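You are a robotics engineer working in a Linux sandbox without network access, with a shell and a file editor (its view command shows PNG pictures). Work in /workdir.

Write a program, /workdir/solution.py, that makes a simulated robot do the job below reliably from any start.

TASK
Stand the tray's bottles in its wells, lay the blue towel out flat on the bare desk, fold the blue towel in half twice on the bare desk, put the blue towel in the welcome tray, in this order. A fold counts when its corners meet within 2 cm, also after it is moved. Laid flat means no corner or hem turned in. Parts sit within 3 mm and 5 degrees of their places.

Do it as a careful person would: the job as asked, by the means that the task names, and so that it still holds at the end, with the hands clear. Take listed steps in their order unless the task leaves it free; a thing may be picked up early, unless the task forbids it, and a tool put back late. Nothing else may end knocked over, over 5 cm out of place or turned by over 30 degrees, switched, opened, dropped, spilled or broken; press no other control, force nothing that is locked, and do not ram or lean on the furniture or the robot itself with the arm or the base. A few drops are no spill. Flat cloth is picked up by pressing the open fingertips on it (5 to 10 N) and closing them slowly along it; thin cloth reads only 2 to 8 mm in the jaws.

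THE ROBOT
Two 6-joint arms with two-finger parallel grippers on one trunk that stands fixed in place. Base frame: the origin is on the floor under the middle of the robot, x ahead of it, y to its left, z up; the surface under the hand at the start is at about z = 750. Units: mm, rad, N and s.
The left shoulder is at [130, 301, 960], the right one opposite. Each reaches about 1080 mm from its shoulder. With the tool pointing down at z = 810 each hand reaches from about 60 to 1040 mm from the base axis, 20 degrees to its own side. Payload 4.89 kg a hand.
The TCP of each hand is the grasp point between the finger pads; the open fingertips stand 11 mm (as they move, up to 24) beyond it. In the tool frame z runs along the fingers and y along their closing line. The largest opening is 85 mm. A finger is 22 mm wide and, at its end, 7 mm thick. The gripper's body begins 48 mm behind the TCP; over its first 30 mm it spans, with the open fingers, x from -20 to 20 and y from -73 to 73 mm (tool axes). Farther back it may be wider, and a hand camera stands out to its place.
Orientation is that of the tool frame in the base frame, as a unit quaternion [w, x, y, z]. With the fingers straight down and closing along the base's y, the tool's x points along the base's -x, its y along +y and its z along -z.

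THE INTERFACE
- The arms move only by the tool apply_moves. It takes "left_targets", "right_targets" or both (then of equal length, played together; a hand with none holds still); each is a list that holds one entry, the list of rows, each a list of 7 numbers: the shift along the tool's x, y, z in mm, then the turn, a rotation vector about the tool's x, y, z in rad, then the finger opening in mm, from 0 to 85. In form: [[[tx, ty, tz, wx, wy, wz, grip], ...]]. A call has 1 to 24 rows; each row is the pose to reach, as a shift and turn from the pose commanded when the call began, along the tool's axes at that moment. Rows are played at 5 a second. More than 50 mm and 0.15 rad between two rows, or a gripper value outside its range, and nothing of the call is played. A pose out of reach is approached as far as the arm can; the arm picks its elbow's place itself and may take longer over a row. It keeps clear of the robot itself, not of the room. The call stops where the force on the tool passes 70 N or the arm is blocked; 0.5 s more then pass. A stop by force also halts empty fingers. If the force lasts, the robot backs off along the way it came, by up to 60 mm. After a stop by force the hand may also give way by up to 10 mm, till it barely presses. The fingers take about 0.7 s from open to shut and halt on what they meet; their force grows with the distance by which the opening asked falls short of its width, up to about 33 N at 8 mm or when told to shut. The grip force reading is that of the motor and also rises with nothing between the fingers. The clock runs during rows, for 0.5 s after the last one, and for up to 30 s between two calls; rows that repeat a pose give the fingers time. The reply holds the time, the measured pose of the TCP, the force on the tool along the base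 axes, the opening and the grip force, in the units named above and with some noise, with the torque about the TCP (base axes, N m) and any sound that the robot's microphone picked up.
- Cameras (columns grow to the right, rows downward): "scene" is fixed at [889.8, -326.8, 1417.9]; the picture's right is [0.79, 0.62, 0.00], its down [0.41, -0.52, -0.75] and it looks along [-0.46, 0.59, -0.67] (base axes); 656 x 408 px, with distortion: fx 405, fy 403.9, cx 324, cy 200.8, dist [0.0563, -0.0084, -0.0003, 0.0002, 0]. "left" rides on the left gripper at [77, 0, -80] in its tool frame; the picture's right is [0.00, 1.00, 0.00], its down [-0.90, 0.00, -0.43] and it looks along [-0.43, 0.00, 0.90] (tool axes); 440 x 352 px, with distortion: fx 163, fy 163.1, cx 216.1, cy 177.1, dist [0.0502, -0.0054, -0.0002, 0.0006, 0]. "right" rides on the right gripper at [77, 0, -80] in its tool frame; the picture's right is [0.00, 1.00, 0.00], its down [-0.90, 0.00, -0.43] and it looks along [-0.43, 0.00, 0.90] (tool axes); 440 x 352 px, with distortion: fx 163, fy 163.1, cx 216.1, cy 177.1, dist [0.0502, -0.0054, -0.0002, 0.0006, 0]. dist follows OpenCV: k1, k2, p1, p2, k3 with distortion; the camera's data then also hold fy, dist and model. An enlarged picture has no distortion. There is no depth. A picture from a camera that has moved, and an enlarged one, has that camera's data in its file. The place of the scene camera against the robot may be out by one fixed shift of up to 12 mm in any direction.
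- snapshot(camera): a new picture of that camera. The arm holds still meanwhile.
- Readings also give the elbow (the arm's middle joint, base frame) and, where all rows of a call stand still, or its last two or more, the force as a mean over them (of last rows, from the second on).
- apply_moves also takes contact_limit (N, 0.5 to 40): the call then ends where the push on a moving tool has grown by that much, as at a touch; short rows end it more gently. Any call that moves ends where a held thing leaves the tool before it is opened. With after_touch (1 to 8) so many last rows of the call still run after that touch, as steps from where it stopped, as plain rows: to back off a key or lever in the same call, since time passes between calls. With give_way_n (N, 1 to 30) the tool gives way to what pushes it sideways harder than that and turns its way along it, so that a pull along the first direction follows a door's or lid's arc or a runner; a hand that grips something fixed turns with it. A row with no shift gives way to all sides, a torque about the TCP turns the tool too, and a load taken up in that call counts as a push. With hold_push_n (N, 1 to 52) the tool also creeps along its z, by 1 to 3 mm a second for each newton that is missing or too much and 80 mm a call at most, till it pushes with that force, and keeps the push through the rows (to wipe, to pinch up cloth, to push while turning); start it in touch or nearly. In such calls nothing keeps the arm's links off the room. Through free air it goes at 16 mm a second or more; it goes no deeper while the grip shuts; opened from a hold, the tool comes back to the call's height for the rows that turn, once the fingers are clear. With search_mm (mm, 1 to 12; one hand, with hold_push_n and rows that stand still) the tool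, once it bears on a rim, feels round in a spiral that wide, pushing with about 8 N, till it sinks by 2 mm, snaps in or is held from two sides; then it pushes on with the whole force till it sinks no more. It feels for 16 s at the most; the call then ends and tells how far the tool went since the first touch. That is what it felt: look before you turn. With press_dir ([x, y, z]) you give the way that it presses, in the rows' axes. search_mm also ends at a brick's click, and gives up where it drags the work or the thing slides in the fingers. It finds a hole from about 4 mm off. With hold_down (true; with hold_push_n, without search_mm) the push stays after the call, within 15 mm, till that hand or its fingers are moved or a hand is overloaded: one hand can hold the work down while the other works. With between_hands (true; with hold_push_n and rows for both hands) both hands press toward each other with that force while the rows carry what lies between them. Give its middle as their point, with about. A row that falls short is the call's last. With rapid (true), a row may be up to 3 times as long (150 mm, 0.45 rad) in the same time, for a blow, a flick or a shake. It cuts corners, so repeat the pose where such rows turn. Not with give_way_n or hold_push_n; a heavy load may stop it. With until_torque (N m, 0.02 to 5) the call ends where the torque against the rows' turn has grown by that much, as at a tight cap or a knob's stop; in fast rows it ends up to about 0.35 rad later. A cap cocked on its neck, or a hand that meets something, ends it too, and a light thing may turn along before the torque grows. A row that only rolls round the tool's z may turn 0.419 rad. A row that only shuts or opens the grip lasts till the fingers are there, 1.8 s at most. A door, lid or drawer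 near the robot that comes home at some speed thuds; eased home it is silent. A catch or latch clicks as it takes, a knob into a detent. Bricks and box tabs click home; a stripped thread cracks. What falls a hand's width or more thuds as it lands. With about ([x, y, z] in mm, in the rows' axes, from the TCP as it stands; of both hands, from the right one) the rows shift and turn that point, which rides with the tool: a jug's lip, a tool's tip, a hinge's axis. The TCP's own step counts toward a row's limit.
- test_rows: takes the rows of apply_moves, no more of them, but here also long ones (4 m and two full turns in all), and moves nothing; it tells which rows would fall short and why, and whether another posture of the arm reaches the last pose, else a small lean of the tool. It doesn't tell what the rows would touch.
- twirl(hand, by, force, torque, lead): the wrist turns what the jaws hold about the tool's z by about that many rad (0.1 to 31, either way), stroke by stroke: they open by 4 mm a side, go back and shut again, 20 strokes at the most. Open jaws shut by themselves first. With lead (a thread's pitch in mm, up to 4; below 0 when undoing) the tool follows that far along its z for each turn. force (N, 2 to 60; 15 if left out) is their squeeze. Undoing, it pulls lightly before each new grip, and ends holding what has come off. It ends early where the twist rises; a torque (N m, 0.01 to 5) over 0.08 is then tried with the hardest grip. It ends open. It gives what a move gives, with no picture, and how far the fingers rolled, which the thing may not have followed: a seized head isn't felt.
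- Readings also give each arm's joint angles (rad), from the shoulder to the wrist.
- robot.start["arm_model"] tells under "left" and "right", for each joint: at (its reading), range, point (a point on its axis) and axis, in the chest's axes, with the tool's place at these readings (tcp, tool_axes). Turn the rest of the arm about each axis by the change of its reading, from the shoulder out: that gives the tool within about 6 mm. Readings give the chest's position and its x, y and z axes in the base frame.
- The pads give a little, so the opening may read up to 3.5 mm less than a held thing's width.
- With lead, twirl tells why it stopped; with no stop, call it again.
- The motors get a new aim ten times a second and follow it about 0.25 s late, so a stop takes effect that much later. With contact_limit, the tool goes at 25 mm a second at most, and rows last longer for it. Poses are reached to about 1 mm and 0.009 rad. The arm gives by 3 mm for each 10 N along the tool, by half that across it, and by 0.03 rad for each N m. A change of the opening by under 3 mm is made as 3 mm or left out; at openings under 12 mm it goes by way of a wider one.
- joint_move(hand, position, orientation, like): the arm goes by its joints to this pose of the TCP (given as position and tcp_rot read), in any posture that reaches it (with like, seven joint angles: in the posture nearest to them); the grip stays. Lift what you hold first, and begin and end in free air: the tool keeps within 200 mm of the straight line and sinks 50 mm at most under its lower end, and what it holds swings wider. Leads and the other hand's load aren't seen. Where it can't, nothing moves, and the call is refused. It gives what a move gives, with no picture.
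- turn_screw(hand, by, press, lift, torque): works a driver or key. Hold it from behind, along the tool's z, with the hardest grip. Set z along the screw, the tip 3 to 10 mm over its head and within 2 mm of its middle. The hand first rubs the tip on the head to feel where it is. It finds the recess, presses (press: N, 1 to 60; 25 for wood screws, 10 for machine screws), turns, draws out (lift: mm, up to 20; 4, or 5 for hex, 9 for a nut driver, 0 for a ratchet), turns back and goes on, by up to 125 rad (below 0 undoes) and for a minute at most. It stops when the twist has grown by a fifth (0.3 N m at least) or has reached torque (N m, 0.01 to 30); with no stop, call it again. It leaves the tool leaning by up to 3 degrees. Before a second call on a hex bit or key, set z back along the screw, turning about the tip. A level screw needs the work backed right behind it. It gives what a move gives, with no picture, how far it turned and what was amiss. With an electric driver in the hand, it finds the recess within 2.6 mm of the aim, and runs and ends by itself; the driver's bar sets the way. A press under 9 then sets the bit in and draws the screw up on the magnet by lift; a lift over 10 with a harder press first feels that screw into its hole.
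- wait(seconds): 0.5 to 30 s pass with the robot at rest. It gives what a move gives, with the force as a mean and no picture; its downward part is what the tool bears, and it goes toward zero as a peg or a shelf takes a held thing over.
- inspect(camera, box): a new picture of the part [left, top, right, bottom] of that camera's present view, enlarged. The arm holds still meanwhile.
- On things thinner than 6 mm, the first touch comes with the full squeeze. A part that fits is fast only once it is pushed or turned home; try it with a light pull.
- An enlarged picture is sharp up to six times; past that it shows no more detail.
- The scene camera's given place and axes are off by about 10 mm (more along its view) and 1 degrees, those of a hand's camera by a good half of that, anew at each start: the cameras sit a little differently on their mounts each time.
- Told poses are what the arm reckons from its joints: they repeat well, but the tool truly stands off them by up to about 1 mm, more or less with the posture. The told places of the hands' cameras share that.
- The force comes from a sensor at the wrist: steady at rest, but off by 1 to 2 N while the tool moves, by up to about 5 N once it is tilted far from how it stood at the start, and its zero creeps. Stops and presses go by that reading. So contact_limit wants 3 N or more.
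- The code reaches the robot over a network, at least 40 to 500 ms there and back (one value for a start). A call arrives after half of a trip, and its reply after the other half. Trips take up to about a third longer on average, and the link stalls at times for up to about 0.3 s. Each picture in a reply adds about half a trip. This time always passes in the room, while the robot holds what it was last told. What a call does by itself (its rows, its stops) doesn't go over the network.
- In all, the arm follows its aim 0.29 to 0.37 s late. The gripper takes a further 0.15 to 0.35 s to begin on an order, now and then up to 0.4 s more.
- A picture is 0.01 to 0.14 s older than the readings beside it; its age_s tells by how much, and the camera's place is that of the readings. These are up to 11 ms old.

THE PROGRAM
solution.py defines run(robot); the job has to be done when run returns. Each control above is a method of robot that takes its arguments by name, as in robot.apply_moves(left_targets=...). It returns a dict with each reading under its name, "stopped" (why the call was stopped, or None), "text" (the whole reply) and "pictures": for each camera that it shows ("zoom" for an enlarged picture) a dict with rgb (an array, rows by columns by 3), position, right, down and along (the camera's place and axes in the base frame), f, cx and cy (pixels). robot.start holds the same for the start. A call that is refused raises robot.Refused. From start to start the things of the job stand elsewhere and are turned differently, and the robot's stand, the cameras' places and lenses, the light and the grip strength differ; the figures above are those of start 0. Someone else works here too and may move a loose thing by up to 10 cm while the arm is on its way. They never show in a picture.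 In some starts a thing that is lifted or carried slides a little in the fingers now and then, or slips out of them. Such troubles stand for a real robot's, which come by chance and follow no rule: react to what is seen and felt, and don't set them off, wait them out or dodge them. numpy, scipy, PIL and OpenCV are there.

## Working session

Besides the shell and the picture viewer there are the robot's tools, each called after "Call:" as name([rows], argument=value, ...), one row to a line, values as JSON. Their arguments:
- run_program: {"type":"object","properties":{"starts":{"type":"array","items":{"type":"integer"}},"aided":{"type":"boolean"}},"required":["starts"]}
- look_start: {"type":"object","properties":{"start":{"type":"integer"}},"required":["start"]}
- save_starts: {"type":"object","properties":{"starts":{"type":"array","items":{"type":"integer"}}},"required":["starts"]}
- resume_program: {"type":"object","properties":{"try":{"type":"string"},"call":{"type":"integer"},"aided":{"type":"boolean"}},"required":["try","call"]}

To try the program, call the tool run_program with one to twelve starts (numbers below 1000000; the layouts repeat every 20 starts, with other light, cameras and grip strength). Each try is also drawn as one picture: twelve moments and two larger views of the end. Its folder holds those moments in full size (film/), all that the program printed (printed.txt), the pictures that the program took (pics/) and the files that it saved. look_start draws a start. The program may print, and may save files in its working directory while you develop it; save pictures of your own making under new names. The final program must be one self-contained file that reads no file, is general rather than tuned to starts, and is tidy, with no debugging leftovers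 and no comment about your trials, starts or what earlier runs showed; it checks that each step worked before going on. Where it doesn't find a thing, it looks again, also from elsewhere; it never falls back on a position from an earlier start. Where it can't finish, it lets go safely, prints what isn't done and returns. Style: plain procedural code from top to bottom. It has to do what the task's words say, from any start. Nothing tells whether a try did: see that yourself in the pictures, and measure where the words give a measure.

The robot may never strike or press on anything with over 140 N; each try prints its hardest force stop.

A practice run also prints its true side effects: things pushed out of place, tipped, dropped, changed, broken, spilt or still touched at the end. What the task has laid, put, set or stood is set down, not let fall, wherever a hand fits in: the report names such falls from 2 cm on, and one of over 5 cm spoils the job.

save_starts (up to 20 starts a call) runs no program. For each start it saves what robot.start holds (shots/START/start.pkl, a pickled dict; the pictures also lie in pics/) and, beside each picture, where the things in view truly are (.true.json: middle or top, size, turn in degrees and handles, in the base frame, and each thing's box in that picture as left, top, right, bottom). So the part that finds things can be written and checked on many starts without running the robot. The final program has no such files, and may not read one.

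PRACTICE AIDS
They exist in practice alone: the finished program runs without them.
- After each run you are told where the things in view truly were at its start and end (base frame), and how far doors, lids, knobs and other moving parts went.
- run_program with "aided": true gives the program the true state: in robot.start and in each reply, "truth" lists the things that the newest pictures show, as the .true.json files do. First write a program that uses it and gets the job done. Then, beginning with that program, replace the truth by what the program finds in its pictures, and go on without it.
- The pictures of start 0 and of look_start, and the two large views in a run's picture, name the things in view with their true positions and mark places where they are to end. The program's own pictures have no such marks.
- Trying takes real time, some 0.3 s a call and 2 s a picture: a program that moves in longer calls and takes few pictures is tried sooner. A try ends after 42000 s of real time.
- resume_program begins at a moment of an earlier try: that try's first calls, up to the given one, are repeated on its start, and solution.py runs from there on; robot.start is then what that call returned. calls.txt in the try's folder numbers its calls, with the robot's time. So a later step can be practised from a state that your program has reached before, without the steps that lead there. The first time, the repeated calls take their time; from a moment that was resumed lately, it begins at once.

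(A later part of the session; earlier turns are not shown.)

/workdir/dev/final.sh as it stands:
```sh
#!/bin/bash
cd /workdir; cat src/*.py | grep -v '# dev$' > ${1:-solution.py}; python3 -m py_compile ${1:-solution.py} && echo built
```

```bash
cd /workdir && cat src/d_bottles.py src/f_flat.py
```

```text
# ---------------------------------------------------------------- the bottles

def look_at_tray():
    """Notes where the tray is now; gives its empty wells and the bottles that are not in a well."""
    for attempt in range(4):
        axis = world["tray"]["axis"]
        if attempt:
            note_tray(search_wells(), axis)
        pic = look_at("right", at(world["tray"]["middle"] - 15 * axis, 840), 280 + 30 * attempt, 105 + 12 * attempt)
        wells = wells_in(pic)
        if wells is not None:
            note_tray(wells, axis)
            bottles = standing_bottles(pic)
            empty = [well for well in wells if all(norm(well - bottle) > 10 for bottle in bottles)]
            loose = [bottle for bottle in bottles if norm(wells - bottle).min() > 10]
            log("tray", rel(wells[1]), "loose", rel(loose) if loose else "", "empty", len(empty), tray_truth(wells, bottles))  # dev
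            if len(loose) >= len(empty) or loose and attempt > 1:
                return empty, loose
    raise Trouble("a bottle or the tray was not found")


def lying_bottle(pic, cap):
    """The middle of the bottle with this cap and the way from its foot to its cap, if it lies on its side."""
    red, _, blue = channels(pic)
    green, level = bottle_masks(pic)[0], TRAY_FLOOR + 22
    top = on_level(pic, cap, level)
    ways = toward(np.linspace(0, 2 * np.pi, 180, endpoint=False)).T

    def share(mask, distances):
        patch = np.array(list(product(distances, np.linspace(-12, 12, 9))))
        points = top - patch[:, :1] * ways[:, None] + patch[:, 1:] * across(ways)[:, None]
        return sample(pic, mask.astype(float), at(points, level)).mean(1)

    shoulder, label = share(green, [14, 17]), share(~green & (red < 1.5 * blue), [32, 42])
    foot = share(green, [60, 65, 70]) * (shoulder > 0.4) * (label > 0.6)
    if foot.max() < 0.5:
        return None
    way = unit(ways[foot > 0.8 * foot.max()].sum(0))
    return top - 35 * way, way


def open_and_rise():
    """Opens the right hand a little and draws it back along its fingers."""
    p, R = hand["right"]["p"], hand["right"]["R"]
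    move("right", grip=46, rest=3)
    travel({"right": [(p - 70 * R[:, 2], None, None)]}, speed=100)
    travel({"right": [rise("right", 900)]})


def grip_bottle():
    """Shuts the right hand; it opens again unless it then holds something as wide as a bottle."""
    move("right", grip=0, rest=2)
    log("grip", hands())  # dev
    if abs(hand["right"]["opening"] - BOTTLE_WIDTH) > 4:
        raise Trouble("the jaws missed the bottle")


def take_standing(pic, bottle, others):
    """Grips a standing bottle, with the fingers as far from the other bottles and the towel as they can be."""
    cloth = towel_mask(pic).astype(float)

    def room(yaw):
        fingers = bottle + np.linspace(-60, 60, 13)[:, None] * across(toward(yaw))
        walls = np.abs((fingers[3:-3] - compartment()) @ tray_axes()) - COMPARTMENT_HALF
        gap = min([norm(fingers - other).min() for other in others] + [45])
        return gap - 30 * sample(pic, cloth, at(fingers[3:-3], 790)).max() - 10 * (walls.max() > -5) - 4 * abs(yaw)

    yaw = max(np.linspace(-1.4, 1.2, 14), key=room)
    travel({"right": [(at(bottle, 900), down(yaw), 52), (at(bottle, 880), None, None)]}, rest=1)
    if all(norm(seen - bottle) > 11 for seen in standing_bottles(picture("right", [150, 130, 290, 242]))):
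        raise Moved("the bottle is no longer where it was")
    if touch_down("right", TRAY_FLOOR + BOTTLE_GRIP) and hand["right"]["p"][2] > TRAY_FLOOR + BOTTLE_GRIP + 6:
        raise Trouble("a finger met something beside the bottle")
    grip_bottle()


def take_lying(middle, R):
    """Grips a lying bottle; one that lies against the tray's wall is first rolled off it."""
    lean = np.arccos(np.clip(-R[2, 2], 0, 1))
    p = at(middle, TRAY_FLOOR + 2 + 11 * (np.sin(lean) + np.cos(lean))) - 12 * R[:, 2]
    travel({"right": [rise("right", 900), (at(p, 900), R, 46), (p + 45 * UP, None, None)]})
    for _ in range(3):
        touch_down("right", p[2] - 9)
        if hand["right"]["p"][2] < p[2] + 6:
            break
        inward = R[:, 1] * np.sign(R[:2, 1] @ (compartment() - middle))
        move("right", hand["right"]["p"] + 3 * UP + 9 * inward, speed=25)
    move("right", hand["right"]["p"] + 2 * UP)
    grip_bottle()


def free_spots(others):
    """Places in the compartment, those with the most room first."""
    spots = [compartment() + tray_axes() @ offset for offset in product((-55, -25, 0, 25, 55), (-45, 0, 45))]
    return sorted(spots, key=lambda s: norm(s - compartment()) / 4 - min([norm(s - other) for other in others] + [110]))


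def set_down_at(spot, R):
    """Lifts the held bottle over the rim, turns it and lowers it till it touches."""
    travel({"right": [(at(hand["right"]["p"], 855), None, None), (at(spot, 855), R, None)]}, speed=120)
    touch_down("right", TRAY_FLOOR + 15)
    open_and_rise()


def stand_up(middle, way, others):
    """Takes a lying bottle aslant and stands it; where it lies awkwardly, lays it handier first."""
    slant = down(heading(way), 0.85, heading(-way))
    grip = at(middle + 6 * way, TRAY_FLOOR + 25)
    if reaches("right", grip + 120 * UP, slant) and fits("right", grip, slant, others) and abs(heading(way) + 0.5) < 1.6:
        for spot, yaw in product(free_spots(others), (0, -0.5, 0.5, -1)):
            R, p = down(yaw, np.pi / 2 - 0.85, yaw), at(spot, TRAY_FLOOR + 48)
            if fits("right", p + 4 * UP, R, others):
                take_lying(grip[:2], slant)
                return set_down_at(spot, R)
    handy = heading(world["tray"]["axis"] * -np.sign(world["tray"]["axis"][1]))
    turn = wrap(handy - heading(way))
    yaw = min((wrap(heading(way), np.pi) + k * np.pi for k in (-1, 0, 1)), key=lambda y: abs(y + turn / 2 + 0.3))
    take_lying(middle, down(np.clip(yaw, -2, 1.6)))
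    set_down_at(free_spots(others)[0], down(np.clip(yaw + turn, -2, 1.6)))


def held_well(pic):
    """Whether the bottle's foot shows where it should under the jaws."""
    depths = np.arange(10, 100.0)
    front = hand["right"]["p"] + at([BOTTLE_WIDTH / 2, 0], depths) @ hand["right"]["R"].T
    green = depths[sample(pic, bottle_masks(pic)[0].astype(float), front) > 0.5]
    log("held", green.max() if len(green) else None, held_truth())  # dev
    return len(green) > 0 and abs(green.max() - BOTTLE_GRIP) < 12 and hand["right"]["opening"] > BOTTLE_WIDTH - 2


def carry_to(well, others):
    """Brings the held bottle beside the well and looks at both; gives the well's middle, or None if either has shifted."""
    axis = world["tray"]["axis"]
    start, beside = hand["right"]["p"][:2], well + 56 * axis
    crowded = any(norm(np.linspace(start, beside, 20) - other).min() < 62 for other in others)
    z = TRAY_FLOOR + BOTTLE_GRIP + (100 if crowded else 55)
    R = down(wrap(heading(axis) - np.pi / 2, np.pi))
    travel({"right": [(at(start, z), None, None), (at(beside, z), R, None)]}, speed=120, rest=1)
    pic = picture("right", [116, 105, 316, 265])
    seen = [w for w in empty_wells(pic) if norm(w - well) < 12]
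    log("well seen", [(w - well).round(1) for w in seen], hands())  # dev
    return seen[0] if held_well(pic) and seen else None


def seat_bottle(well):
    """Lowers the held bottle into the well, letting the well's mouth guide it; False if it stays outside."""
    over, seated = TRAY_RIM + BOTTLE_GRIP + 14, TRAY_RIM + tip_length(BOTTLE_WIDTH) + 2
    for miss in ([0, 0], [3.5, 0], [-3.5, 0], [0, 3.5], [0, -3.5]):
        travel({"right": [rise("right", over), (at(well + miss, max(over, hand["right"]["p"][2])), None, None)]}, speed=80, rest=1)
        if touch_down("right", seated):
            route({"right": [(None, None, None)]}, rest=12, hold_push_n=6, give_way_n=1)
        log("seat", hands(), held_truth())  # dev
        if hand["right"]["opening"] < BOTTLE_WIDTH - 2:
            return False
        if hand["right"]["p"][2] < seated + 5:
            move("right", at(hand["right"]["p"], seated + 1))
            return True
    return False


def put_bottle_back(others):
    """Stands the held bottle in the compartment, wherever the tray is now."""
    travel({"right": [rise("right", 880)]}, speed=120)
    if hand["right"]["opening"] > 10:
        wells = wells_in(overview("left", world["tray"]["middle"] + [40, 290]))
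        park("left")
        if wells is not None:
            note_tray(wells, world["tray"]["axis"])
        spot = min(free_spots(others)[:4], key=lambda s: norm(s - hand["right"]["p"][:2]))
        move("right", at(spot, 880), speed=120)
        touch_down("right", TRAY_FLOOR + 35)


def stand_bottles():
    """Stands the bottles in the wells till a picture shows a cap over each; a bottle that gives trouble is left for later."""
    make_way("right")
    for attempt in range(30):
        empty, others = look_at_tray()
        if not empty:
            return
        others.sort(key=lambda b: (b - empty[-1]) @ world["tray"]["axis"])
        bottle = others.pop(attempt // 4 % len(others))
        pic = look_at("right", at(bottle, CAP_LEVEL), 190, 95)
        free = [cap for cap in caps(pic) if norm(world["tray"]["wells"] - on_level(pic, cap, CAP_LEVEL)).min() > 10]
        cap = min(free, key=lambda c: norm(on_level(pic, c, CAP_LEVEL) - bottle), default=None)
        if cap is None:
            continue
        try:
            lying = lying_bottle(pic, cap)
            if lying:
                log("lying", rel(lying[0]), lying[1].round(2))  # dev
                stand_up(*lying, others)
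                continue
            take_standing(pic, on_level(pic, cap, CAP_LEVEL), others)
            well = carry_to(empty[-1], others)
            if well is None or not seat_bottle(well):
                put_bottle_back(others)
        except Trouble as trouble:
            print("Setback:", trouble)
            log("trouble", trouble)  # dev
        open_and_rise()
    raise Trouble("not every well holds a bottle")


# ---------------------------------------------------------------- laying the towel flat

def edge_from(outline, corner, step, all_tips):
    """The hem that leaves this corner: its end, whether that is a tip, and whether the outline follows it all the way."""
    indices = (corner["index"] + step * np.arange(len(outline) // 2)) % len(outline)
    run, farthest = outline[indices] - outline[indices[0]], corner["point"]
    by_index = {tip["index"]: tip for tip in all_tips}
    for k in np.flatnonzero((norm(run) > 195) & (norm(run) < TOWEL_LONG + 15)):
        inward = step * run[:k] @ across(unit(run[k]))
        straight = np.abs(inward).max() < 0.06 * norm(run[k])
        tip = by_index.get(indices[k])
        if tip and norm(run[k]) > 220:
            shows = straight or tip["square"] and inward.min() > -40 and inward.max() < 70
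            if shows or unit(run[k]) @ unit(run[30]) > 0.97:
                return tip["point"], True, shows
        if straight:
            farthest = outline[indices[k]]
    return farthest, False, True


def hem_hold(worth, a, b, whole):
    """A hold by the ends of the stretch of hem that runs anticlockwise from a to b."""
    along = unit(b - a)
    points = np.maximum([a + 15 * along, b - 15 * along] + 24 * across(along), [world["front"] + 25, -np.inf])
    return {"worth": worth - 0.35 * ((a + b)[0] - 2 * world["front"]), "tips": (a, b), "points": points, "whole": whole}


def tip_hold(outline, a, b, bonus=0):
    """A hold by any two tips of the outline."""
    points = a + 26 * inward_at(outline, a), b + 26 * inward_at(outline, b)
    return {"worth": bonus + norm(a - b) - 0.7 * ((a + b)[0] - 2 * world["front"]), "tips": (a, b), "points": points, "whole": False}


def corner_holds(outline, corner, all_tips):
    """The holds by the two hems that leave this corner; a long hem is worth most."""
    edges = {step: edge_from(outline, corner, step, all_tips) for step in (1, -1)}
    for step, (end, is_tip, shows) in edges.items():
        length, other = norm(end - corner["point"]), norm(edges[-step][0] - corner["point"])
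        whole = is_tip and shows
        is_long = length > TOWEL_SHORT + 20 or not whole and all(edges[-step][1:]) and abs(other - TOWEL_SHORT) < 25
        is_short = whole and abs(length - TOWEL_SHORT) < 25 or other > TOWEL_SHORT + 20
        bonus = 500 + 100 * whole if is_long else 150 if is_short else 300
        if not shows:
            yield tip_hold(outline, corner["point"], end, bonus)
        elif length > 0:
            yield hem_hold(length + bonus, *(corner["point"], end)[::step], whole and length > TOWEL_LONG - 25)


def holds(outline, places=None):
    """The best ways to hold the towel: by a long hem, another hem, the tips that were dragged to these places, or tips far apart."""
    all_tips, shown = tips(outline), area(outline) / TOWEL_AREA
    found = [tip_hold(outline, a, b) for a, b in combinations([tip["point"] for tip in all_tips], 2) if 200 < norm(a - b) < 440]
    found += [hold for tip in all_tips if tip["square"] and shown > 0.36 for hold in corner_holds(outline, tip, all_tips)]
    corners, sides = as_rectangle(outline)
    found += [hem_hold(950, corners[i], corners[i + 1], True) for i in (0, 2) if shown > 0.8 and abs(sides[i] - TOWEL_LONG) < 25]
    if shown < 0.58 and np.abs(sides[::2] - TOWEL_LONG).max() < 25:
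        found.append(hem_hold(1300, *far_corners(outline), True))
    if places is not None:
        points = [(tip["point"], 0) for tip in all_tips] + [(point, 45) for point in outline[::4]]
        found.append(tip_hold(outline, *(min(points, key=lambda p: norm(p[0] - place) + p[1])[0] for place in places), 300))
    best = []
    for hold in sorted(found, key=lambda hold: -hold["worth"]):
        overhangs = all(tip[0] < world["front"] + 8 for tip in hold["tips"])
        usable = hold["worth"] > -50 and not overhangs and norm(np.subtract(*hold["points"])) > LEAST_SPAN
        if usable and len(best) < 6 and all(norm(sum(hold["tips"]) - sum(other["tips"])) > 15 for other in best):
            hold["poses"] = pair_poses(*hold["points"], 1.3)
            if not hold["poses"]:
                moved, _, end = drag_for(hold)
                hold["worth"] -= max(hold["worth"], 200) * (0.25 + norm(end - moved) / 800)
            best.append(hold)
    return sorted(best, key=lambda hold: -hold["worth"])


def drag_for(hold):
    """Which tip of this hold has to be dragged before its hand can pinch it, which one stays, and where the drag ends."""
    (right, point), (left, _) = sorted(zip(hold["tips"], hold["points"]), key=lambda pair: pair[1] @ toward(1.15))
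    if point[1] < world["tray_end"] + 130 and pinch_poses("right", point, -1.3, 0.8):
        return left, right, np.maximum(point + [0, np.clip(0.9 * norm(left - right), 270, 330)], on_desk(110, 0))
    return right, left, on_desk(np.clip(point[0] - world["front"], 80, 140), 55)


def hang_taut():
    """Lifts the pinched towel clear of the desk and draws it taut between the hands."""
    lift(HANDS, 900)
    right, left = fingertips("right")[:2], fingertips("left")[:2]
    span, angle = norm(left - right), heading(left - right)
    base = on_desk(90, 42)
    paths = {h: [] for h in HANDS}
    for part in (1 / 3, 2 / 3, 1):
        paths["right"].append(at(right + part * (base - right), 876 + 190 * part))
        paths["left"].append(paths["right"][-1] + at(span * toward(angle + part * (np.pi / 2 - angle)), 0))
    carry(paths, speed=150, rest=2)
    room = min(base[1] + 430, world["wall"] - 90) - hand["left"]["p"][1]
    if abs(span + 30 - TOWEL_LONG) > 11 and route({"left": [(hand["left"]["p"] + [0, room, 0], None, None)]}, speed=20, contact_limit=3):
        move("left", hand["left"]["p"] - [0, 4, 0], rest=2)
    log("taut", round(span), hands(), towel_truth())  # dev
    check_held(HANDS)


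def draw_over_edge():
    """Lowers the hanging towel before the desk's edge and draws it onto the desk, which brings its free corners to the front."""
    sides = {h: fingertips(h)[1] - world["tray_end"] for h in HANDS}
    last = deepest(285, sides["right"], 770)
    for stage in (((-33, 1066), (-33, 810)), ((last - 75, 800), (last, 770))):
        carry({h: [at(on_desk(depth, sides[h]), z) for depth, z in stage] for h in HANDS})
    let_go(HANDS, 40, toward(0))


def lay_toward_robot():
    """Lays the towel down that hangs from a long hem, that hem nearest."""
    sides = {h: fingertips(h)[1] - world["tray_end"] for h in HANDS}
    hang, last = TOWEL_SHORT - 40, 62
    drag = deepest(380, sides["right"], DESK + hang + 20) - last - hang
    lay_down({h: on_desk(last, sides[h]) for h in HANDS}, hang, drag)
    let_go(HANDS, 75, np.zeros(2))


def pinch_near(outline, point):
    """Pinches the towel's border with the left hand, as near to this point as the hand gets."""
    for tip in sorted(outline[::4], key=lambda p: norm(p - point)):
        inward = inward_at(outline, tip)
        poses = pinch_poses("left", tip + 26 * inward, wrap(heading(inward) - np.pi / 2 - 0.5, np.pi) + 0.5, 0.8)
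        if poses:
            return pinch({"left": poses[0][1:]})
    raise Trouble("the towel lies out of reach")


def bring_within_reach(outline, hold):
    """Drags one tip of this hold to where its hand can pinch it; gives where both tips should be then."""
    moved, kept, end = drag_for(hold)
    log("drag", rel([moved, end]))  # dev
    pinch_near(outline, moved)
    start = fingertips("left")[:2]
    travel({"left": [(at(start, 835), None, None), (at(end, 835), None, None), (at(end, 795), None, None)]}, speed=100)
    let_go(["left"], 60, unit(end - start))
    return kept, end + 25 * unit(end - kept)


def draw_out(outline):
    """Hangs the towel from its farthest tip and lays it down in a line along the desk."""
    log("draw out")  # dev
    pinch_near(outline, outline[np.argmax(norm(outline - outline.mean(0)))])
    lift(["left"], 1000)
    carry({"left": [at(fingertips("left"), 1200), at(on_desk(150, 70), 1200)]}, 0, rest=3)
    carry({"left": [at(on_desk(150, 70), 1110), at(on_desk(150, 220), 1010), at(on_desk(150, 430), 775)]}, 0)
    let_go(["left"], 50, toward(np.pi / 2))


def lay_out_flat():
    """Spreads the towel again and again till it lies flat, its long sides along the desk; gives the poses for the first fold."""
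    best, stalls, drags, failures, toward_robot = 0, 0, 0, 0, False
    for _ in range(36):
        outline = survey()
        dev_round(outline)  # dev
        poses, shown = midline_poses(outline), area(outline) / TOWEL_AREA
        if poses:
            return poses
        if world["time"] > PATIENCE:
            break
        if not drags:
            stalls = 0 if shown > 1.03 * best else stalls + (0.6 if shown > 0.9 else 1)
            best, places = max(best, shown), None
        choices = [hold for hold in holds(outline, places) if hold["poses"] or drags < 2]
        choices = choices if drags else choices[max(int(stalls) - 3, 0) + failures // 2:]
        try:
            if not choices or stalls > 5:
                best, drags, toward_robot = 0, 0, False
                draw_out(outline)
            elif choices[0]["poses"]:
                log("spread", choices[0]["whole"], round(choices[0]["worth"]), rel(choices[0]["points"]), "stalls", stalls)  # dev
                pinch(choices[0]["poses"])
                hang_taut()
                drags, toward_robot = 0, choices[0]["whole"] and not toward_robot
                if toward_robot:
                    lay_toward_robot()
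                else:
                    draw_over_edge()
            else:
                places = bring_within_reach(outline, choices[0])
                drags += 1
            failures = 0
        except Trouble as trouble:
            print("Setback:", trouble)
            log("trouble", trouble, hands())  # dev
            put_towel_down()
            best, drags, failures = 0, 0, failures + 1
    raise Trouble("the towel does not lie flat")
```

```bash
cd /workdir && dev/final.sh && python3 dev/lint.py solution.py | head -20; grep -n "dev_\|log(\"\|truth" solution.py | head; wc -l solution.py; cp -r src dev/src_097; cat dev/transp.py | head -60; ls; ls tries 2>/dev/null | tail -3
```

```text
built
unused local p0 play
unused local R0 play
unused local rest route
unused local wood colour_gains
unused local fixes misfit
unused local way towel_outline
unused local contour inward_at
unused local along as_rectangle
unused local width hover
unused local z hover
unused local yaw carry
unused local z lift
unused local hang lay_down
unused local drag lay_down
unused local width let_go
unused local way let_go
unused local off_tray put_towel_down
unused local end put_towel_down
unused local all_tips corner_holds
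unused local corners holds
1416 solution.py
import glob,re,ast,numpy as np,sys
for f in sorted(glob.glob('/workdir/runs/'+(sys.argv[1] if len(sys.argv)>1 else '')+'*/log.txt')):
    L=[l for l in open(f) if ' STACK ' in l and 'true' in l or '=== put_in' in l]
    T=[l for l in open(f) if ' TRAY ' in l]
    for a,b,c in zip(L,L[1:],L[2:]):
        if 'put_in' in b and ' STACK ' in a and ' STACK ' in c:
            A,C,E=[np.array(ast.literal_eval(re.search(r'true (\[\[.*?\]\])',x).group(1))) for x in (a,c,L[-1])]
            s=int(re.search(r'start(\d+)',f).group(1))
            p=lambda X:str((X-X[0])[1:].T.tolist()).replace(' ','')
            print(f.split('/')[3],'L' if s%20 in (17,18) else ' ',p(A),p(C),p(E),re.search(r'XY \d+',T[-1]).group(0) if T else '')
__pycache__
dev
pics
runs
shots
solution.py
src
start0
view
```

Call:
run_program(starts=[300,301,302,303,304,305,312,313,315,316,317,318])

```text
start 300: the program ran to its end; ended at 501 s after 238 calls; force stops 0; side effects: none; picture: runs/097_start300/film.png
truly, at the start (base frame, mm): welcome tray middle [592.0, 103.0, 764.0], turned -86.0 degrees; mouthwash bottle middle [565.0, 206.0, 798.0], turned -86.0 degrees; mouthwash bottle middle [615.0, 138.0, 798.0], turned -86.0 degrees; mouthwash bottle middle [580.0, 63.0, 798.0], turned -86.0 degrees; blue towel middle [641.0, 472.0, 771.0], its own corners [[656.0, 516.0, 753.0], [717.0, 399.0, 753.0], [638.0, 362.0, 753.0], [549.0, 562.0, 753.0]], 29% lying open; bare desk top [665.0, 294.0, 750.0], turned -90.0 degrees; welcome tray top [590.0, 136.0, 756.0], turned -86.0 degrees
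truly, at the end (base frame, mm): welcome tray middle [592.0, 103.0, 764.0], turned -86.0 degrees; mouthwash bottle middle [537.0, -33.0, 798.0], turned -80.0 degrees; mouthwash bottle middle [601.0, -28.0, 798.0], turned -82.0 degrees; mouthwash bottle middle [665.0, -24.0, 798.0], turned -94.0 degrees; blue towel middle [590.0, 146.0, 768.0], its own corners [[650.0, 248.0, 759.0], [655.0, 239.0, 775.0], [646.0, 252.0, 770.0], [653.0, 249.0, 765.0]], 26% lying open; bare desk top [665.0, 294.0, 750.0], turned -90.0 degrees; welcome tray top [590.0, 136.0, 756.0], turned -86.0 degrees; white box middle [863.0, 50.0, 825.0], turned -93.0 degrees
Done.

start 301: the program ran to its end; ended at 421 s after 210 calls; force stops 0; side effects: none; picture: runs/097_start301/film.png
truly, at the start (base frame, mm): welcome tray middle [497.0, 210.0, 764.0], turned -94.0 degrees; mouthwash bottle middle [485.0, 316.0, 798.0], turned -94.0 degrees; mouthwash bottle middle [525.0, 241.0, 798.0], turned -94.0 degrees; mouthwash bottle middle [479.0, 172.0, 798.0], turned -94.0 degrees; blue towel middle [519.0, 466.0, 772.0], its own corners [[527.0, 509.0, 753.0], [595.0, 401.0, 753.0], [514.0, 347.0, 790.0], [412.0, 546.0, 753.0]], 30% lying open; bare desk top [565.0, 294.0, 750.0], turned -90.0 degrees; welcome tray top [500.0, 243.0, 756.0], turned -94.0 degrees; white box middle [763.0, 50.0, 825.0], turned -93.0 degrees
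truly, at the end (base frame, mm): welcome tray middle [497.0, 210.0, 764.0], turned -94.0 degrees; mouthwash bottle middle [423.0, 83.0, 798.0], turned -100.0 degrees; mouthwash bottle middle [487.0, 79.0, 798.0], turned -87.0 degrees; mouthwash bottle middle [550.0, 74.0, 798.0], turned -100.0 degrees; blue towel middle [499.0, 256.0, 768.0], its own corners [[570.0, 348.0, 759.0], [572.0, 346.0, 777.0], [567.0, 354.0, 770.0], [574.0, 353.0, 765.0]], 26% lying open; bare desk top [565.0, 294.0, 750.0], turned -90.0 degrees; welcome tray top [500.0, 243.0, 756.0], turned -94.0 degrees; white box middle [763.0, 50.0, 825.0], turned -93.0 degrees
Done.

start 302: the program ran to its end; ended at 572 s after 233 calls; force stops 0; side effects: none; picture: runs/097_start302/film.png
truly, at the start (base frame, mm): welcome tray middle [623.0, 103.0, 764.0], turned -93.0 degrees; mouthwash bottle middle [609.0, 209.0, 798.0], turned -93.0 degrees; mouthwash bottle middle [650.0, 135.0, 798.0], turned -93.0 degrees; mouthwash bottle middle [606.0, 65.0, 798.0], turned -93.0 degrees; blue towel middle [659.0, 470.0, 771.0], its own corners [[663.0, 518.0, 753.0], [739.0, 413.0, 753.0], [665.0, 345.0, 756.0], [552.0, 554.0, 753.0]], 30% lying open; bare desk top [715.0, 294.0, 750.0], turned -90.0 degrees; welcome tray top [625.0, 136.0, 756.0], turned -93.0 degrees; white box middle [912.0, 50.0, 825.0], turned -93.0 degrees
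truly, at the end (base frame, mm): welcome tray middle [623.0, 103.0, 764.0], turned -93.0 degrees; mouthwash bottle middle [553.0, -25.0, 798.0], turned -99.0 degrees; mouthwash bottle middle [616.0, -28.0, 798.0], turned -85.0 degrees; mouthwash bottle middle [680.0, -31.0, 798.0], turned -98.0 degrees; blue towel middle [626.0, 156.0, 768.0], its own corners [[691.0, 252.0, 759.0], [694.0, 247.0, 778.0], [691.0, 254.0, 770.0], [694.0, 256.0, 764.0]], 26% lying open; bare desk top [715.0, 294.0, 750.0], turned -90.0 degrees; welcome tray top [625.0, 136.0, 756.0], turned -93.0 degrees; white box middle [912.0, 50.0, 825.0], turned -93.0 degrees
Done.

start 303: the program ran to its end; ended at 480 s after 222 calls; force stops 0; side effects: none; picture: runs/097_start303/film.png
truly, at the start (base frame, mm): welcome tray middle [647.0, 2.0, 764.0], turned -94.0 degrees; mouthwash bottle middle [633.0, 108.0, 798.0], turned -94.0 degrees; mouthwash bottle middle [673.0, 34.0, 798.0], turned -94.0 degrees; mouthwash bottle middle [629.0, -36.0, 798.0], turned -94.0 degrees; blue towel middle [664.0, 366.0, 770.0], its own corners [[672.0, 411.0, 753.0], [738.0, 304.0, 753.0], [665.0, 242.0, 761.0], [562.0, 442.0, 753.0]], 30% lying open; bare desk top [715.0, 194.0, 750.0], turned -90.0 degrees; welcome tray top [649.0, 35.0, 756.0], turned -94.0 degrees
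truly, at the end (base frame, mm): welcome tray middle [646.0, 2.0, 764.0], turned -94.0 degrees; mouthwash bottle middle [575.0, -126.0, 798.0], turned -98.0 degrees; mouthwash bottle middle [639.0, -129.0, 798.0], turned -86.0 degrees; mouthwash bottle middle [702.0, -133.0, 798.0], turned -99.0 degrees; blue towel middle [648.0, 57.0, 768.0], its own corners [[711.0, 153.0, 759.0], [720.0, 146.0, 776.0], [710.0, 155.0, 770.0], [716.0, 155.0, 765.0]], 26% lying open; bare desk top [715.0, 194.0, 750.0], turned -90.0 degrees; welcome tray top [649.0, 35.0, 756.0], turned -94.0 degrees; white box middle [912.0, -50.0, 825.0], turned -93.0 degrees
Done.

start 304: the program ran to its end; ended at 479 s after 233 calls; force stops 0; side effects: none; picture: runs/097_start304/film.png
truly, at the start (base frame, mm): welcome tray middle [575.0, 53.0, 764.0], turned -89.0 degrees; mouthwash bottle middle [552.0, 158.0, 798.0], turned -89.0 degrees; mouthwash bottle middle [599.0, 87.0, 798.0], turned -89.0 degrees; mouthwash bottle middle [561.0, 14.0, 798.0], turned -89.0 degrees; blue towel middle [635.0, 427.0, 771.0], its own corners [[638.0, 474.0, 753.0], [706.0, 362.0, 753.0], [641.0, 311.0, 754.0], [526.0, 510.0, 753.0]], 28% lying open; bare desk top [665.0, 244.0, 750.0], turned -90.0 degrees; welcome tray top [574.0, 86.0, 756.0], turned -89.0 degrees; white box middle [862.0, 0.0, 825.0], turned -93.0 degrees
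truly, at the end (base frame, mm): welcome tray middle [575.0, 53.0, 764.0], turned -89.0 degrees; mouthwash bottle middle [514.0, -81.0, 798.0], turned -88.0 degrees; mouthwash bottle middle [578.0, -79.0, 798.0], turned -88.0 degrees; mouthwash bottle middle [642.0, -77.0, 798.0], turned -98.0 degrees; blue towel middle [572.0, 106.0, 768.0], its own corners [[634.0, 204.0, 759.0], [637.0, 199.0, 778.0], [632.0, 206.0, 773.0], [636.0, 211.0, 765.0]], 26% lying open; bare desk top [665.0, 244.0, 750.0], turned -90.0 degrees; welcome tray top [574.0, 86.0, 756.0], turned -89.0 degrees; white box middle [862.0, 0.0, 825.0], turned -93.0 degrees
Done.

start 305: the program ran to its end; ended at 453 s after 225 calls; force stops 0; side effects: none; picture: runs/097_start305/film.png
truly, at the start (base frame, mm): welcome tray middle [583.0, 102.0, 764.0], turned -92.0 degrees; mouthwash bottle middle [566.0, 208.0, 798.0], turned -92.0 degrees; mouthwash bottle middle [609.0, 134.0, 798.0], turned -92.0 degrees; mouthwash bottle middle [567.0, 64.0, 798.0], turned -92.0 degrees; blue towel middle [609.0, 477.0, 771.0], its own corners [[613.0, 524.0, 753.0], [680.0, 412.0, 753.0], [613.0, 358.0, 755.0], [502.0, 563.0, 753.0]], 29% lying open; bare desk top [665.0, 294.0, 750.0], turned -90.0 degrees; welcome tray top [584.0, 135.0, 756.0], turned -92.0 degrees; white box middle [863.0, 50.0, 825.0], turned -93.0 degrees
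truly, at the end (base frame, mm): welcome tray middle [583.0, 102.0, 764.0], turned -92.0 degrees; mouthwash bottle middle [515.0, -27.0, 798.0], turned -94.0 degrees; mouthwash bottle middle [579.0, -29.0, 798.0], turned -94.0 degrees; mouthwash bottle middle [643.0, -31.0, 798.0], turned -94.0 degrees; blue towel middle [584.0, 156.0, 768.0], its own corners [[645.0, 253.0, 759.0], [655.0, 246.0, 775.0], [646.0, 253.0, 770.0], [649.0, 257.0, 765.0]], 26% lying open; bare desk top [665.0, 294.0, 750.0], turned -90.0 degrees; welcome tray top [584.0, 135.0, 756.0], turned -92.0 degrees; white box middle [863.0, 50.0, 825.0], turned -93.0 degrees
Done.

start 312: the program ran to its end; ended at 755 s after 299 calls; force stops 0; side effects: none; picture: runs/097_start312/film.png
truly, at the start (base frame, mm): welcome tray middle [568.0, 104.0, 764.0], turned -91.0 degrees; mouthwash bottle middle [549.0, 209.0, 798.0], turned -91.0 degrees; mouthwash bottle middle [593.0, 137.0, 798.0], turned -91.0 degrees; mouthwash bottle middle [552.0, 65.0, 798.0], turned -91.0 degrees; blue towel middle [591.0, 472.0, 771.0], its own corners [[594.0, 518.0, 753.0], [672.0, 414.0, 753.0], [604.0, 350.0, 756.0], [484.0, 551.0, 753.0]], 29% lying open; bare desk top [665.0, 294.0, 750.0], turned -90.0 degrees; welcome tray top [568.0, 137.0, 756.0], turned -91.0 degrees; white box middle [862.0, 50.0, 825.0], turned -93.0 degrees
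truly, at the end (base frame, mm): welcome tray middle [568.0, 104.0, 764.0], turned -91.0 degrees; mouthwash bottle middle [565.0, -27.0, 798.0], turned -92.0 degrees; mouthwash bottle middle [501.0, -27.0, 798.0], turned 116.0 degrees; mouthwash bottle middle [630.0, -28.0, 798.0], turned -101.0 degrees; blue towel middle [568.0, 157.0, 768.0], its own corners [[634.0, 252.0, 759.0], [635.0, 250.0, 777.0], [630.0, 254.0, 772.0], [638.0, 259.0, 764.0]], 26% lying open; bare desk top [665.0, 294.0, 750.0], turned -90.0 degrees; welcome tray top [568.0, 137.0, 756.0], turned -91.0 degrees; white box middle [862.0, 50.0, 825.0], turned -93.0 degrees
Setback: stopped in row 9 (right hand): the held thing left the tool; the commanded pose is now the measured one
Done.

start 313: the program ran to its end; ended at 933 s after 391 calls; force stops 0; side effects: none; picture: runs/097_start313/film.png
truly, at the start (base frame, mm): welcome tray middle [517.0, 40.0, 764.0], turned -90.0 degrees; mouthwash bottle middle [496.0, 145.0, 798.0], turned -90.0 degrees; mouthwash bottle middle [542.0, 73.0, 798.0], turned -90.0 degrees; mouthwash bottle middle [502.0, 1.0, 798.0], turned -90.0 degrees; blue towel middle [605.0, 416.0, 771.0], its own corners [[613.0, 463.0, 753.0], [676.0, 350.0, 754.0], [613.0, 300.0, 755.0], [508.0, 508.0, 753.0]], 30% lying open; bare desk top [615.0, 244.0, 750.0], turned -90.0 degrees; welcome tray top [517.0, 73.0, 756.0], turned -90.0 degrees; white box middle [812.0, 0.0, 825.0], turned -93.0 degrees
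truly, at the end (base frame, mm): welcome tray middle [517.0, 40.0, 764.0], turned -90.0 degrees; mouthwash bottle middle [453.0, -92.0, 798.0], turned -91.0 degrees; mouthwash bottle middle [517.0, -92.0, 798.0], turned -91.0 degrees; mouthwash bottle middle [581.0, -92.0, 798.0], turned -100.0 degrees; blue towel middle [516.0, 96.0, 768.0], its own corners [[579.0, 190.0, 759.0], [579.0, 193.0, 778.0], [573.0, 197.0, 770.0], [583.0, 197.0, 767.0]], 26% lying open; bare desk top [615.0, 244.0, 750.0], turned -90.0 degrees; welcome tray top [517.0, 73.0, 756.0], turned -90.0 degrees; white box middle [812.0, 0.0, 825.0], turned -93.0 degrees
Setback: stopped in row 7 (right hand): the held thing left the tool; the commanded pose is now the measured one
Setback: the second fold is askew
Done.

start 315: the program ran to its end; ended at 428 s after 202 calls; force stops 0; side effects: none; picture: runs/097_start315/film.png
truly, at the start (base frame, mm): welcome tray middle [552.0, 69.0, 764.0], turned -93.0 degrees; mouthwash bottle middle [537.0, 175.0, 798.0], turned -93.0 degrees; mouthwash bottle middle [579.0, 101.0, 798.0], turned -93.0 degrees; mouthwash bottle middle [536.0, 31.0, 798.0], turned -93.0 degrees; blue towel middle [599.0, 383.0, 770.0], its own corners [[608.0, 431.0, 753.0], [671.0, 322.0, 754.0], [608.0, 260.0, 757.0], [505.0, 478.0, 753.0]], 31% lying open; bare desk top [615.0, 194.0, 750.0], turned -90.0 degrees; welcome tray top [554.0, 102.0, 756.0], turned -93.0 degrees; white box middle [812.0, -50.0, 825.0], turned -93.0 degrees
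truly, at the end (base frame, mm): welcome tray middle [552.0, 69.0, 764.0], turned -93.0 degrees; mouthwash bottle middle [482.0, -59.0, 798.0], turned -98.0 degrees; mouthwash bottle middle [547.0, -62.0, 798.0], turned -86.0 degrees; mouthwash bottle middle [610.0, -65.0, 798.0], turned -97.0 degrees; blue towel middle [555.0, 121.0, 768.0], its own corners [[620.0, 216.0, 759.0], [626.0, 210.0, 778.0], [626.0, 217.0, 771.0], [624.0, 219.0, 765.0]], 26% lying open; bare desk top [615.0, 194.0, 750.0], turned -90.0 degrees; welcome tray top [554.0, 102.0, 756.0], turned -93.0 degrees; white box middle [812.0, -50.0, 825.0], turned -93.0 degrees
Done.

start 316: the program ran to its end; ended at 468 s after 220 calls; force stops 0; side effects: none; picture: runs/097_start316/film.png
truly, at the start (base frame, mm): welcome tray middle [627.0, 5.0, 764.0], turned -88.0 degrees; mouthwash bottle middle [605.0, 109.0, 798.0], turned -88.0 degrees; mouthwash bottle middle [651.0, 38.0, 798.0], turned -88.0 degrees; mouthwash bottle middle [613.0, -35.0, 798.0], turned -88.0 degrees; blue towel middle [702.0, 373.0, 771.0], its own corners [[705.0, 419.0, 753.0], [773.0, 308.0, 754.0], [708.0, 256.0, 753.0], [595.0, 458.0, 753.0]], 28% lying open; bare desk top [715.0, 194.0, 750.0], turned -90.0 degrees; welcome tray top [626.0, 37.0, 756.0], turned -88.0 degrees
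truly, at the end (base frame, mm): welcome tray middle [627.0, 4.0, 764.0], turned -88.0 degrees; mouthwash bottle middle [567.0, -130.0, 798.0], turned -88.0 degrees; mouthwash bottle middle [631.0, -128.0, 798.0], turned -88.0 degrees; mouthwash bottle middle [695.0, -126.0, 798.0], turned -98.0 degrees; blue towel middle [627.0, 57.0, 768.0], its own corners [[694.0, 151.0, 759.0], [700.0, 147.0, 775.0], [693.0, 156.0, 771.0], [698.0, 156.0, 764.0]], 27% lying open; bare desk top [715.0, 194.0, 750.0], turned -90.0 degrees; welcome tray top [626.0, 37.0, 756.0], turned -88.0 degrees; white box middle [912.0, -50.0, 825.0], turned -93.0 degrees
Done.

start 317: the program ran to its end; ended at 772 s after 347 calls; force stops 0; side effects: none; picture: runs/097_start317/film.png
truly, at the start (base frame, mm): welcome tray middle [580.0, 159.0, 764.0], turned 94.0 degrees; mouthwash bottle middle [607.0, 55.0, 798.0], turned 94.0 degrees; mouthwash bottle middle [557.0, 124.0, 798.0], turned 94.0 degrees; mouthwash bottle middle [592.0, 199.0, 798.0], turned 94.0 degrees; blue towel middle [618.0, 460.0, 771.0], its own corners [[625.0, 508.0, 753.0], [696.0, 398.0, 753.0], [622.0, 340.0, 755.0], [516.0, 547.0, 753.0]], 29% lying open; bare desk top [665.0, 294.0, 750.0], turned -90.0 degrees; welcome tray top [582.0, 126.0, 756.0], turned 94.0 degrees
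truly, at the end (base frame, mm): welcome tray middle [580.0, 159.0, 764.0], turned 94.0 degrees; mouthwash bottle middle [507.0, 286.0, 798.0], turned 98.0 degrees; mouthwash bottle middle [571.0, 291.0, 798.0], turned 99.0 degrees; mouthwash bottle middle [634.0, 295.0, 798.0], turned 91.0 degrees; blue towel middle [584.0, 146.0, 768.0], its own corners [[641.0, 253.0, 760.0], [639.0, 251.0, 775.0], [647.0, 242.0, 779.0], [645.0, 242.0, 759.0]], 27% lying open; bare desk top [665.0, 294.0, 750.0], turned -90.0 degrees; welcome tray top [582.0, 126.0, 756.0], turned 94.0 degrees; white box middle [863.0, 50.0, 825.0], turned -93.0 degrees
Done.

start 318: the program ran to its end; ended at 1251 s after 516 calls; force stops 0; side effects: none; picture: runs/097_start318/film.png
truly, at the start (base frame, mm): welcome tray middle [558.0, -6.0, 764.0], turned 93.0 degrees; mouthwash bottle middle [583.0, -110.0, 798.0], turned 93.0 degrees; mouthwash bottle middle [534.0, -40.0, 798.0], turned 93.0 degrees; mouthwash bottle middle [571.0, 34.0, 798.0], turned 93.0 degrees; blue towel middle [585.0, 377.0, 771.0], its own corners [[588.0, 424.0, 753.0], [656.0, 312.0, 753.0], [591.0, 261.0, 754.0], [476.0, 460.0, 753.0]], 28% lying open; bare desk top [615.0, 194.0, 750.0], turned -90.0 degrees; welcome tray top [559.0, -39.0, 756.0], turned 93.0 degrees; white box middle [812.0, -50.0, 825.0], turned -93.0 degrees
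truly, at the end (base frame, mm): welcome tray middle [558.0, -6.0, 764.0], turned 93.0 degrees; mouthwash bottle middle [487.0, 123.0, 798.0], turned 97.0 degrees; mouthwash bottle middle [551.0, 126.0, 798.0], turned 99.0 degrees; mouthwash bottle middle [614.0, 129.0, 798.0], turned 86.0 degrees; blue towel middle [558.0, -24.0, 768.0], its own corners [[621.0, 73.0, 777.0], [629.0, 67.0, 759.0], [624.0, 83.0, 765.0], [623.0, 75.0, 771.0]], 27% lying open; bare desk top [615.0, 194.0, 750.0], turned -90.0 degrees; welcome tray top [559.0, -39.0, 756.0], turned 93.0 degrees; white box middle [812.0, -50.0, 825.0], turned -93.0 degrees
Setback: the corners of the first fold do not meet
Setback: the towel lies on the tray's rim
Done.
```

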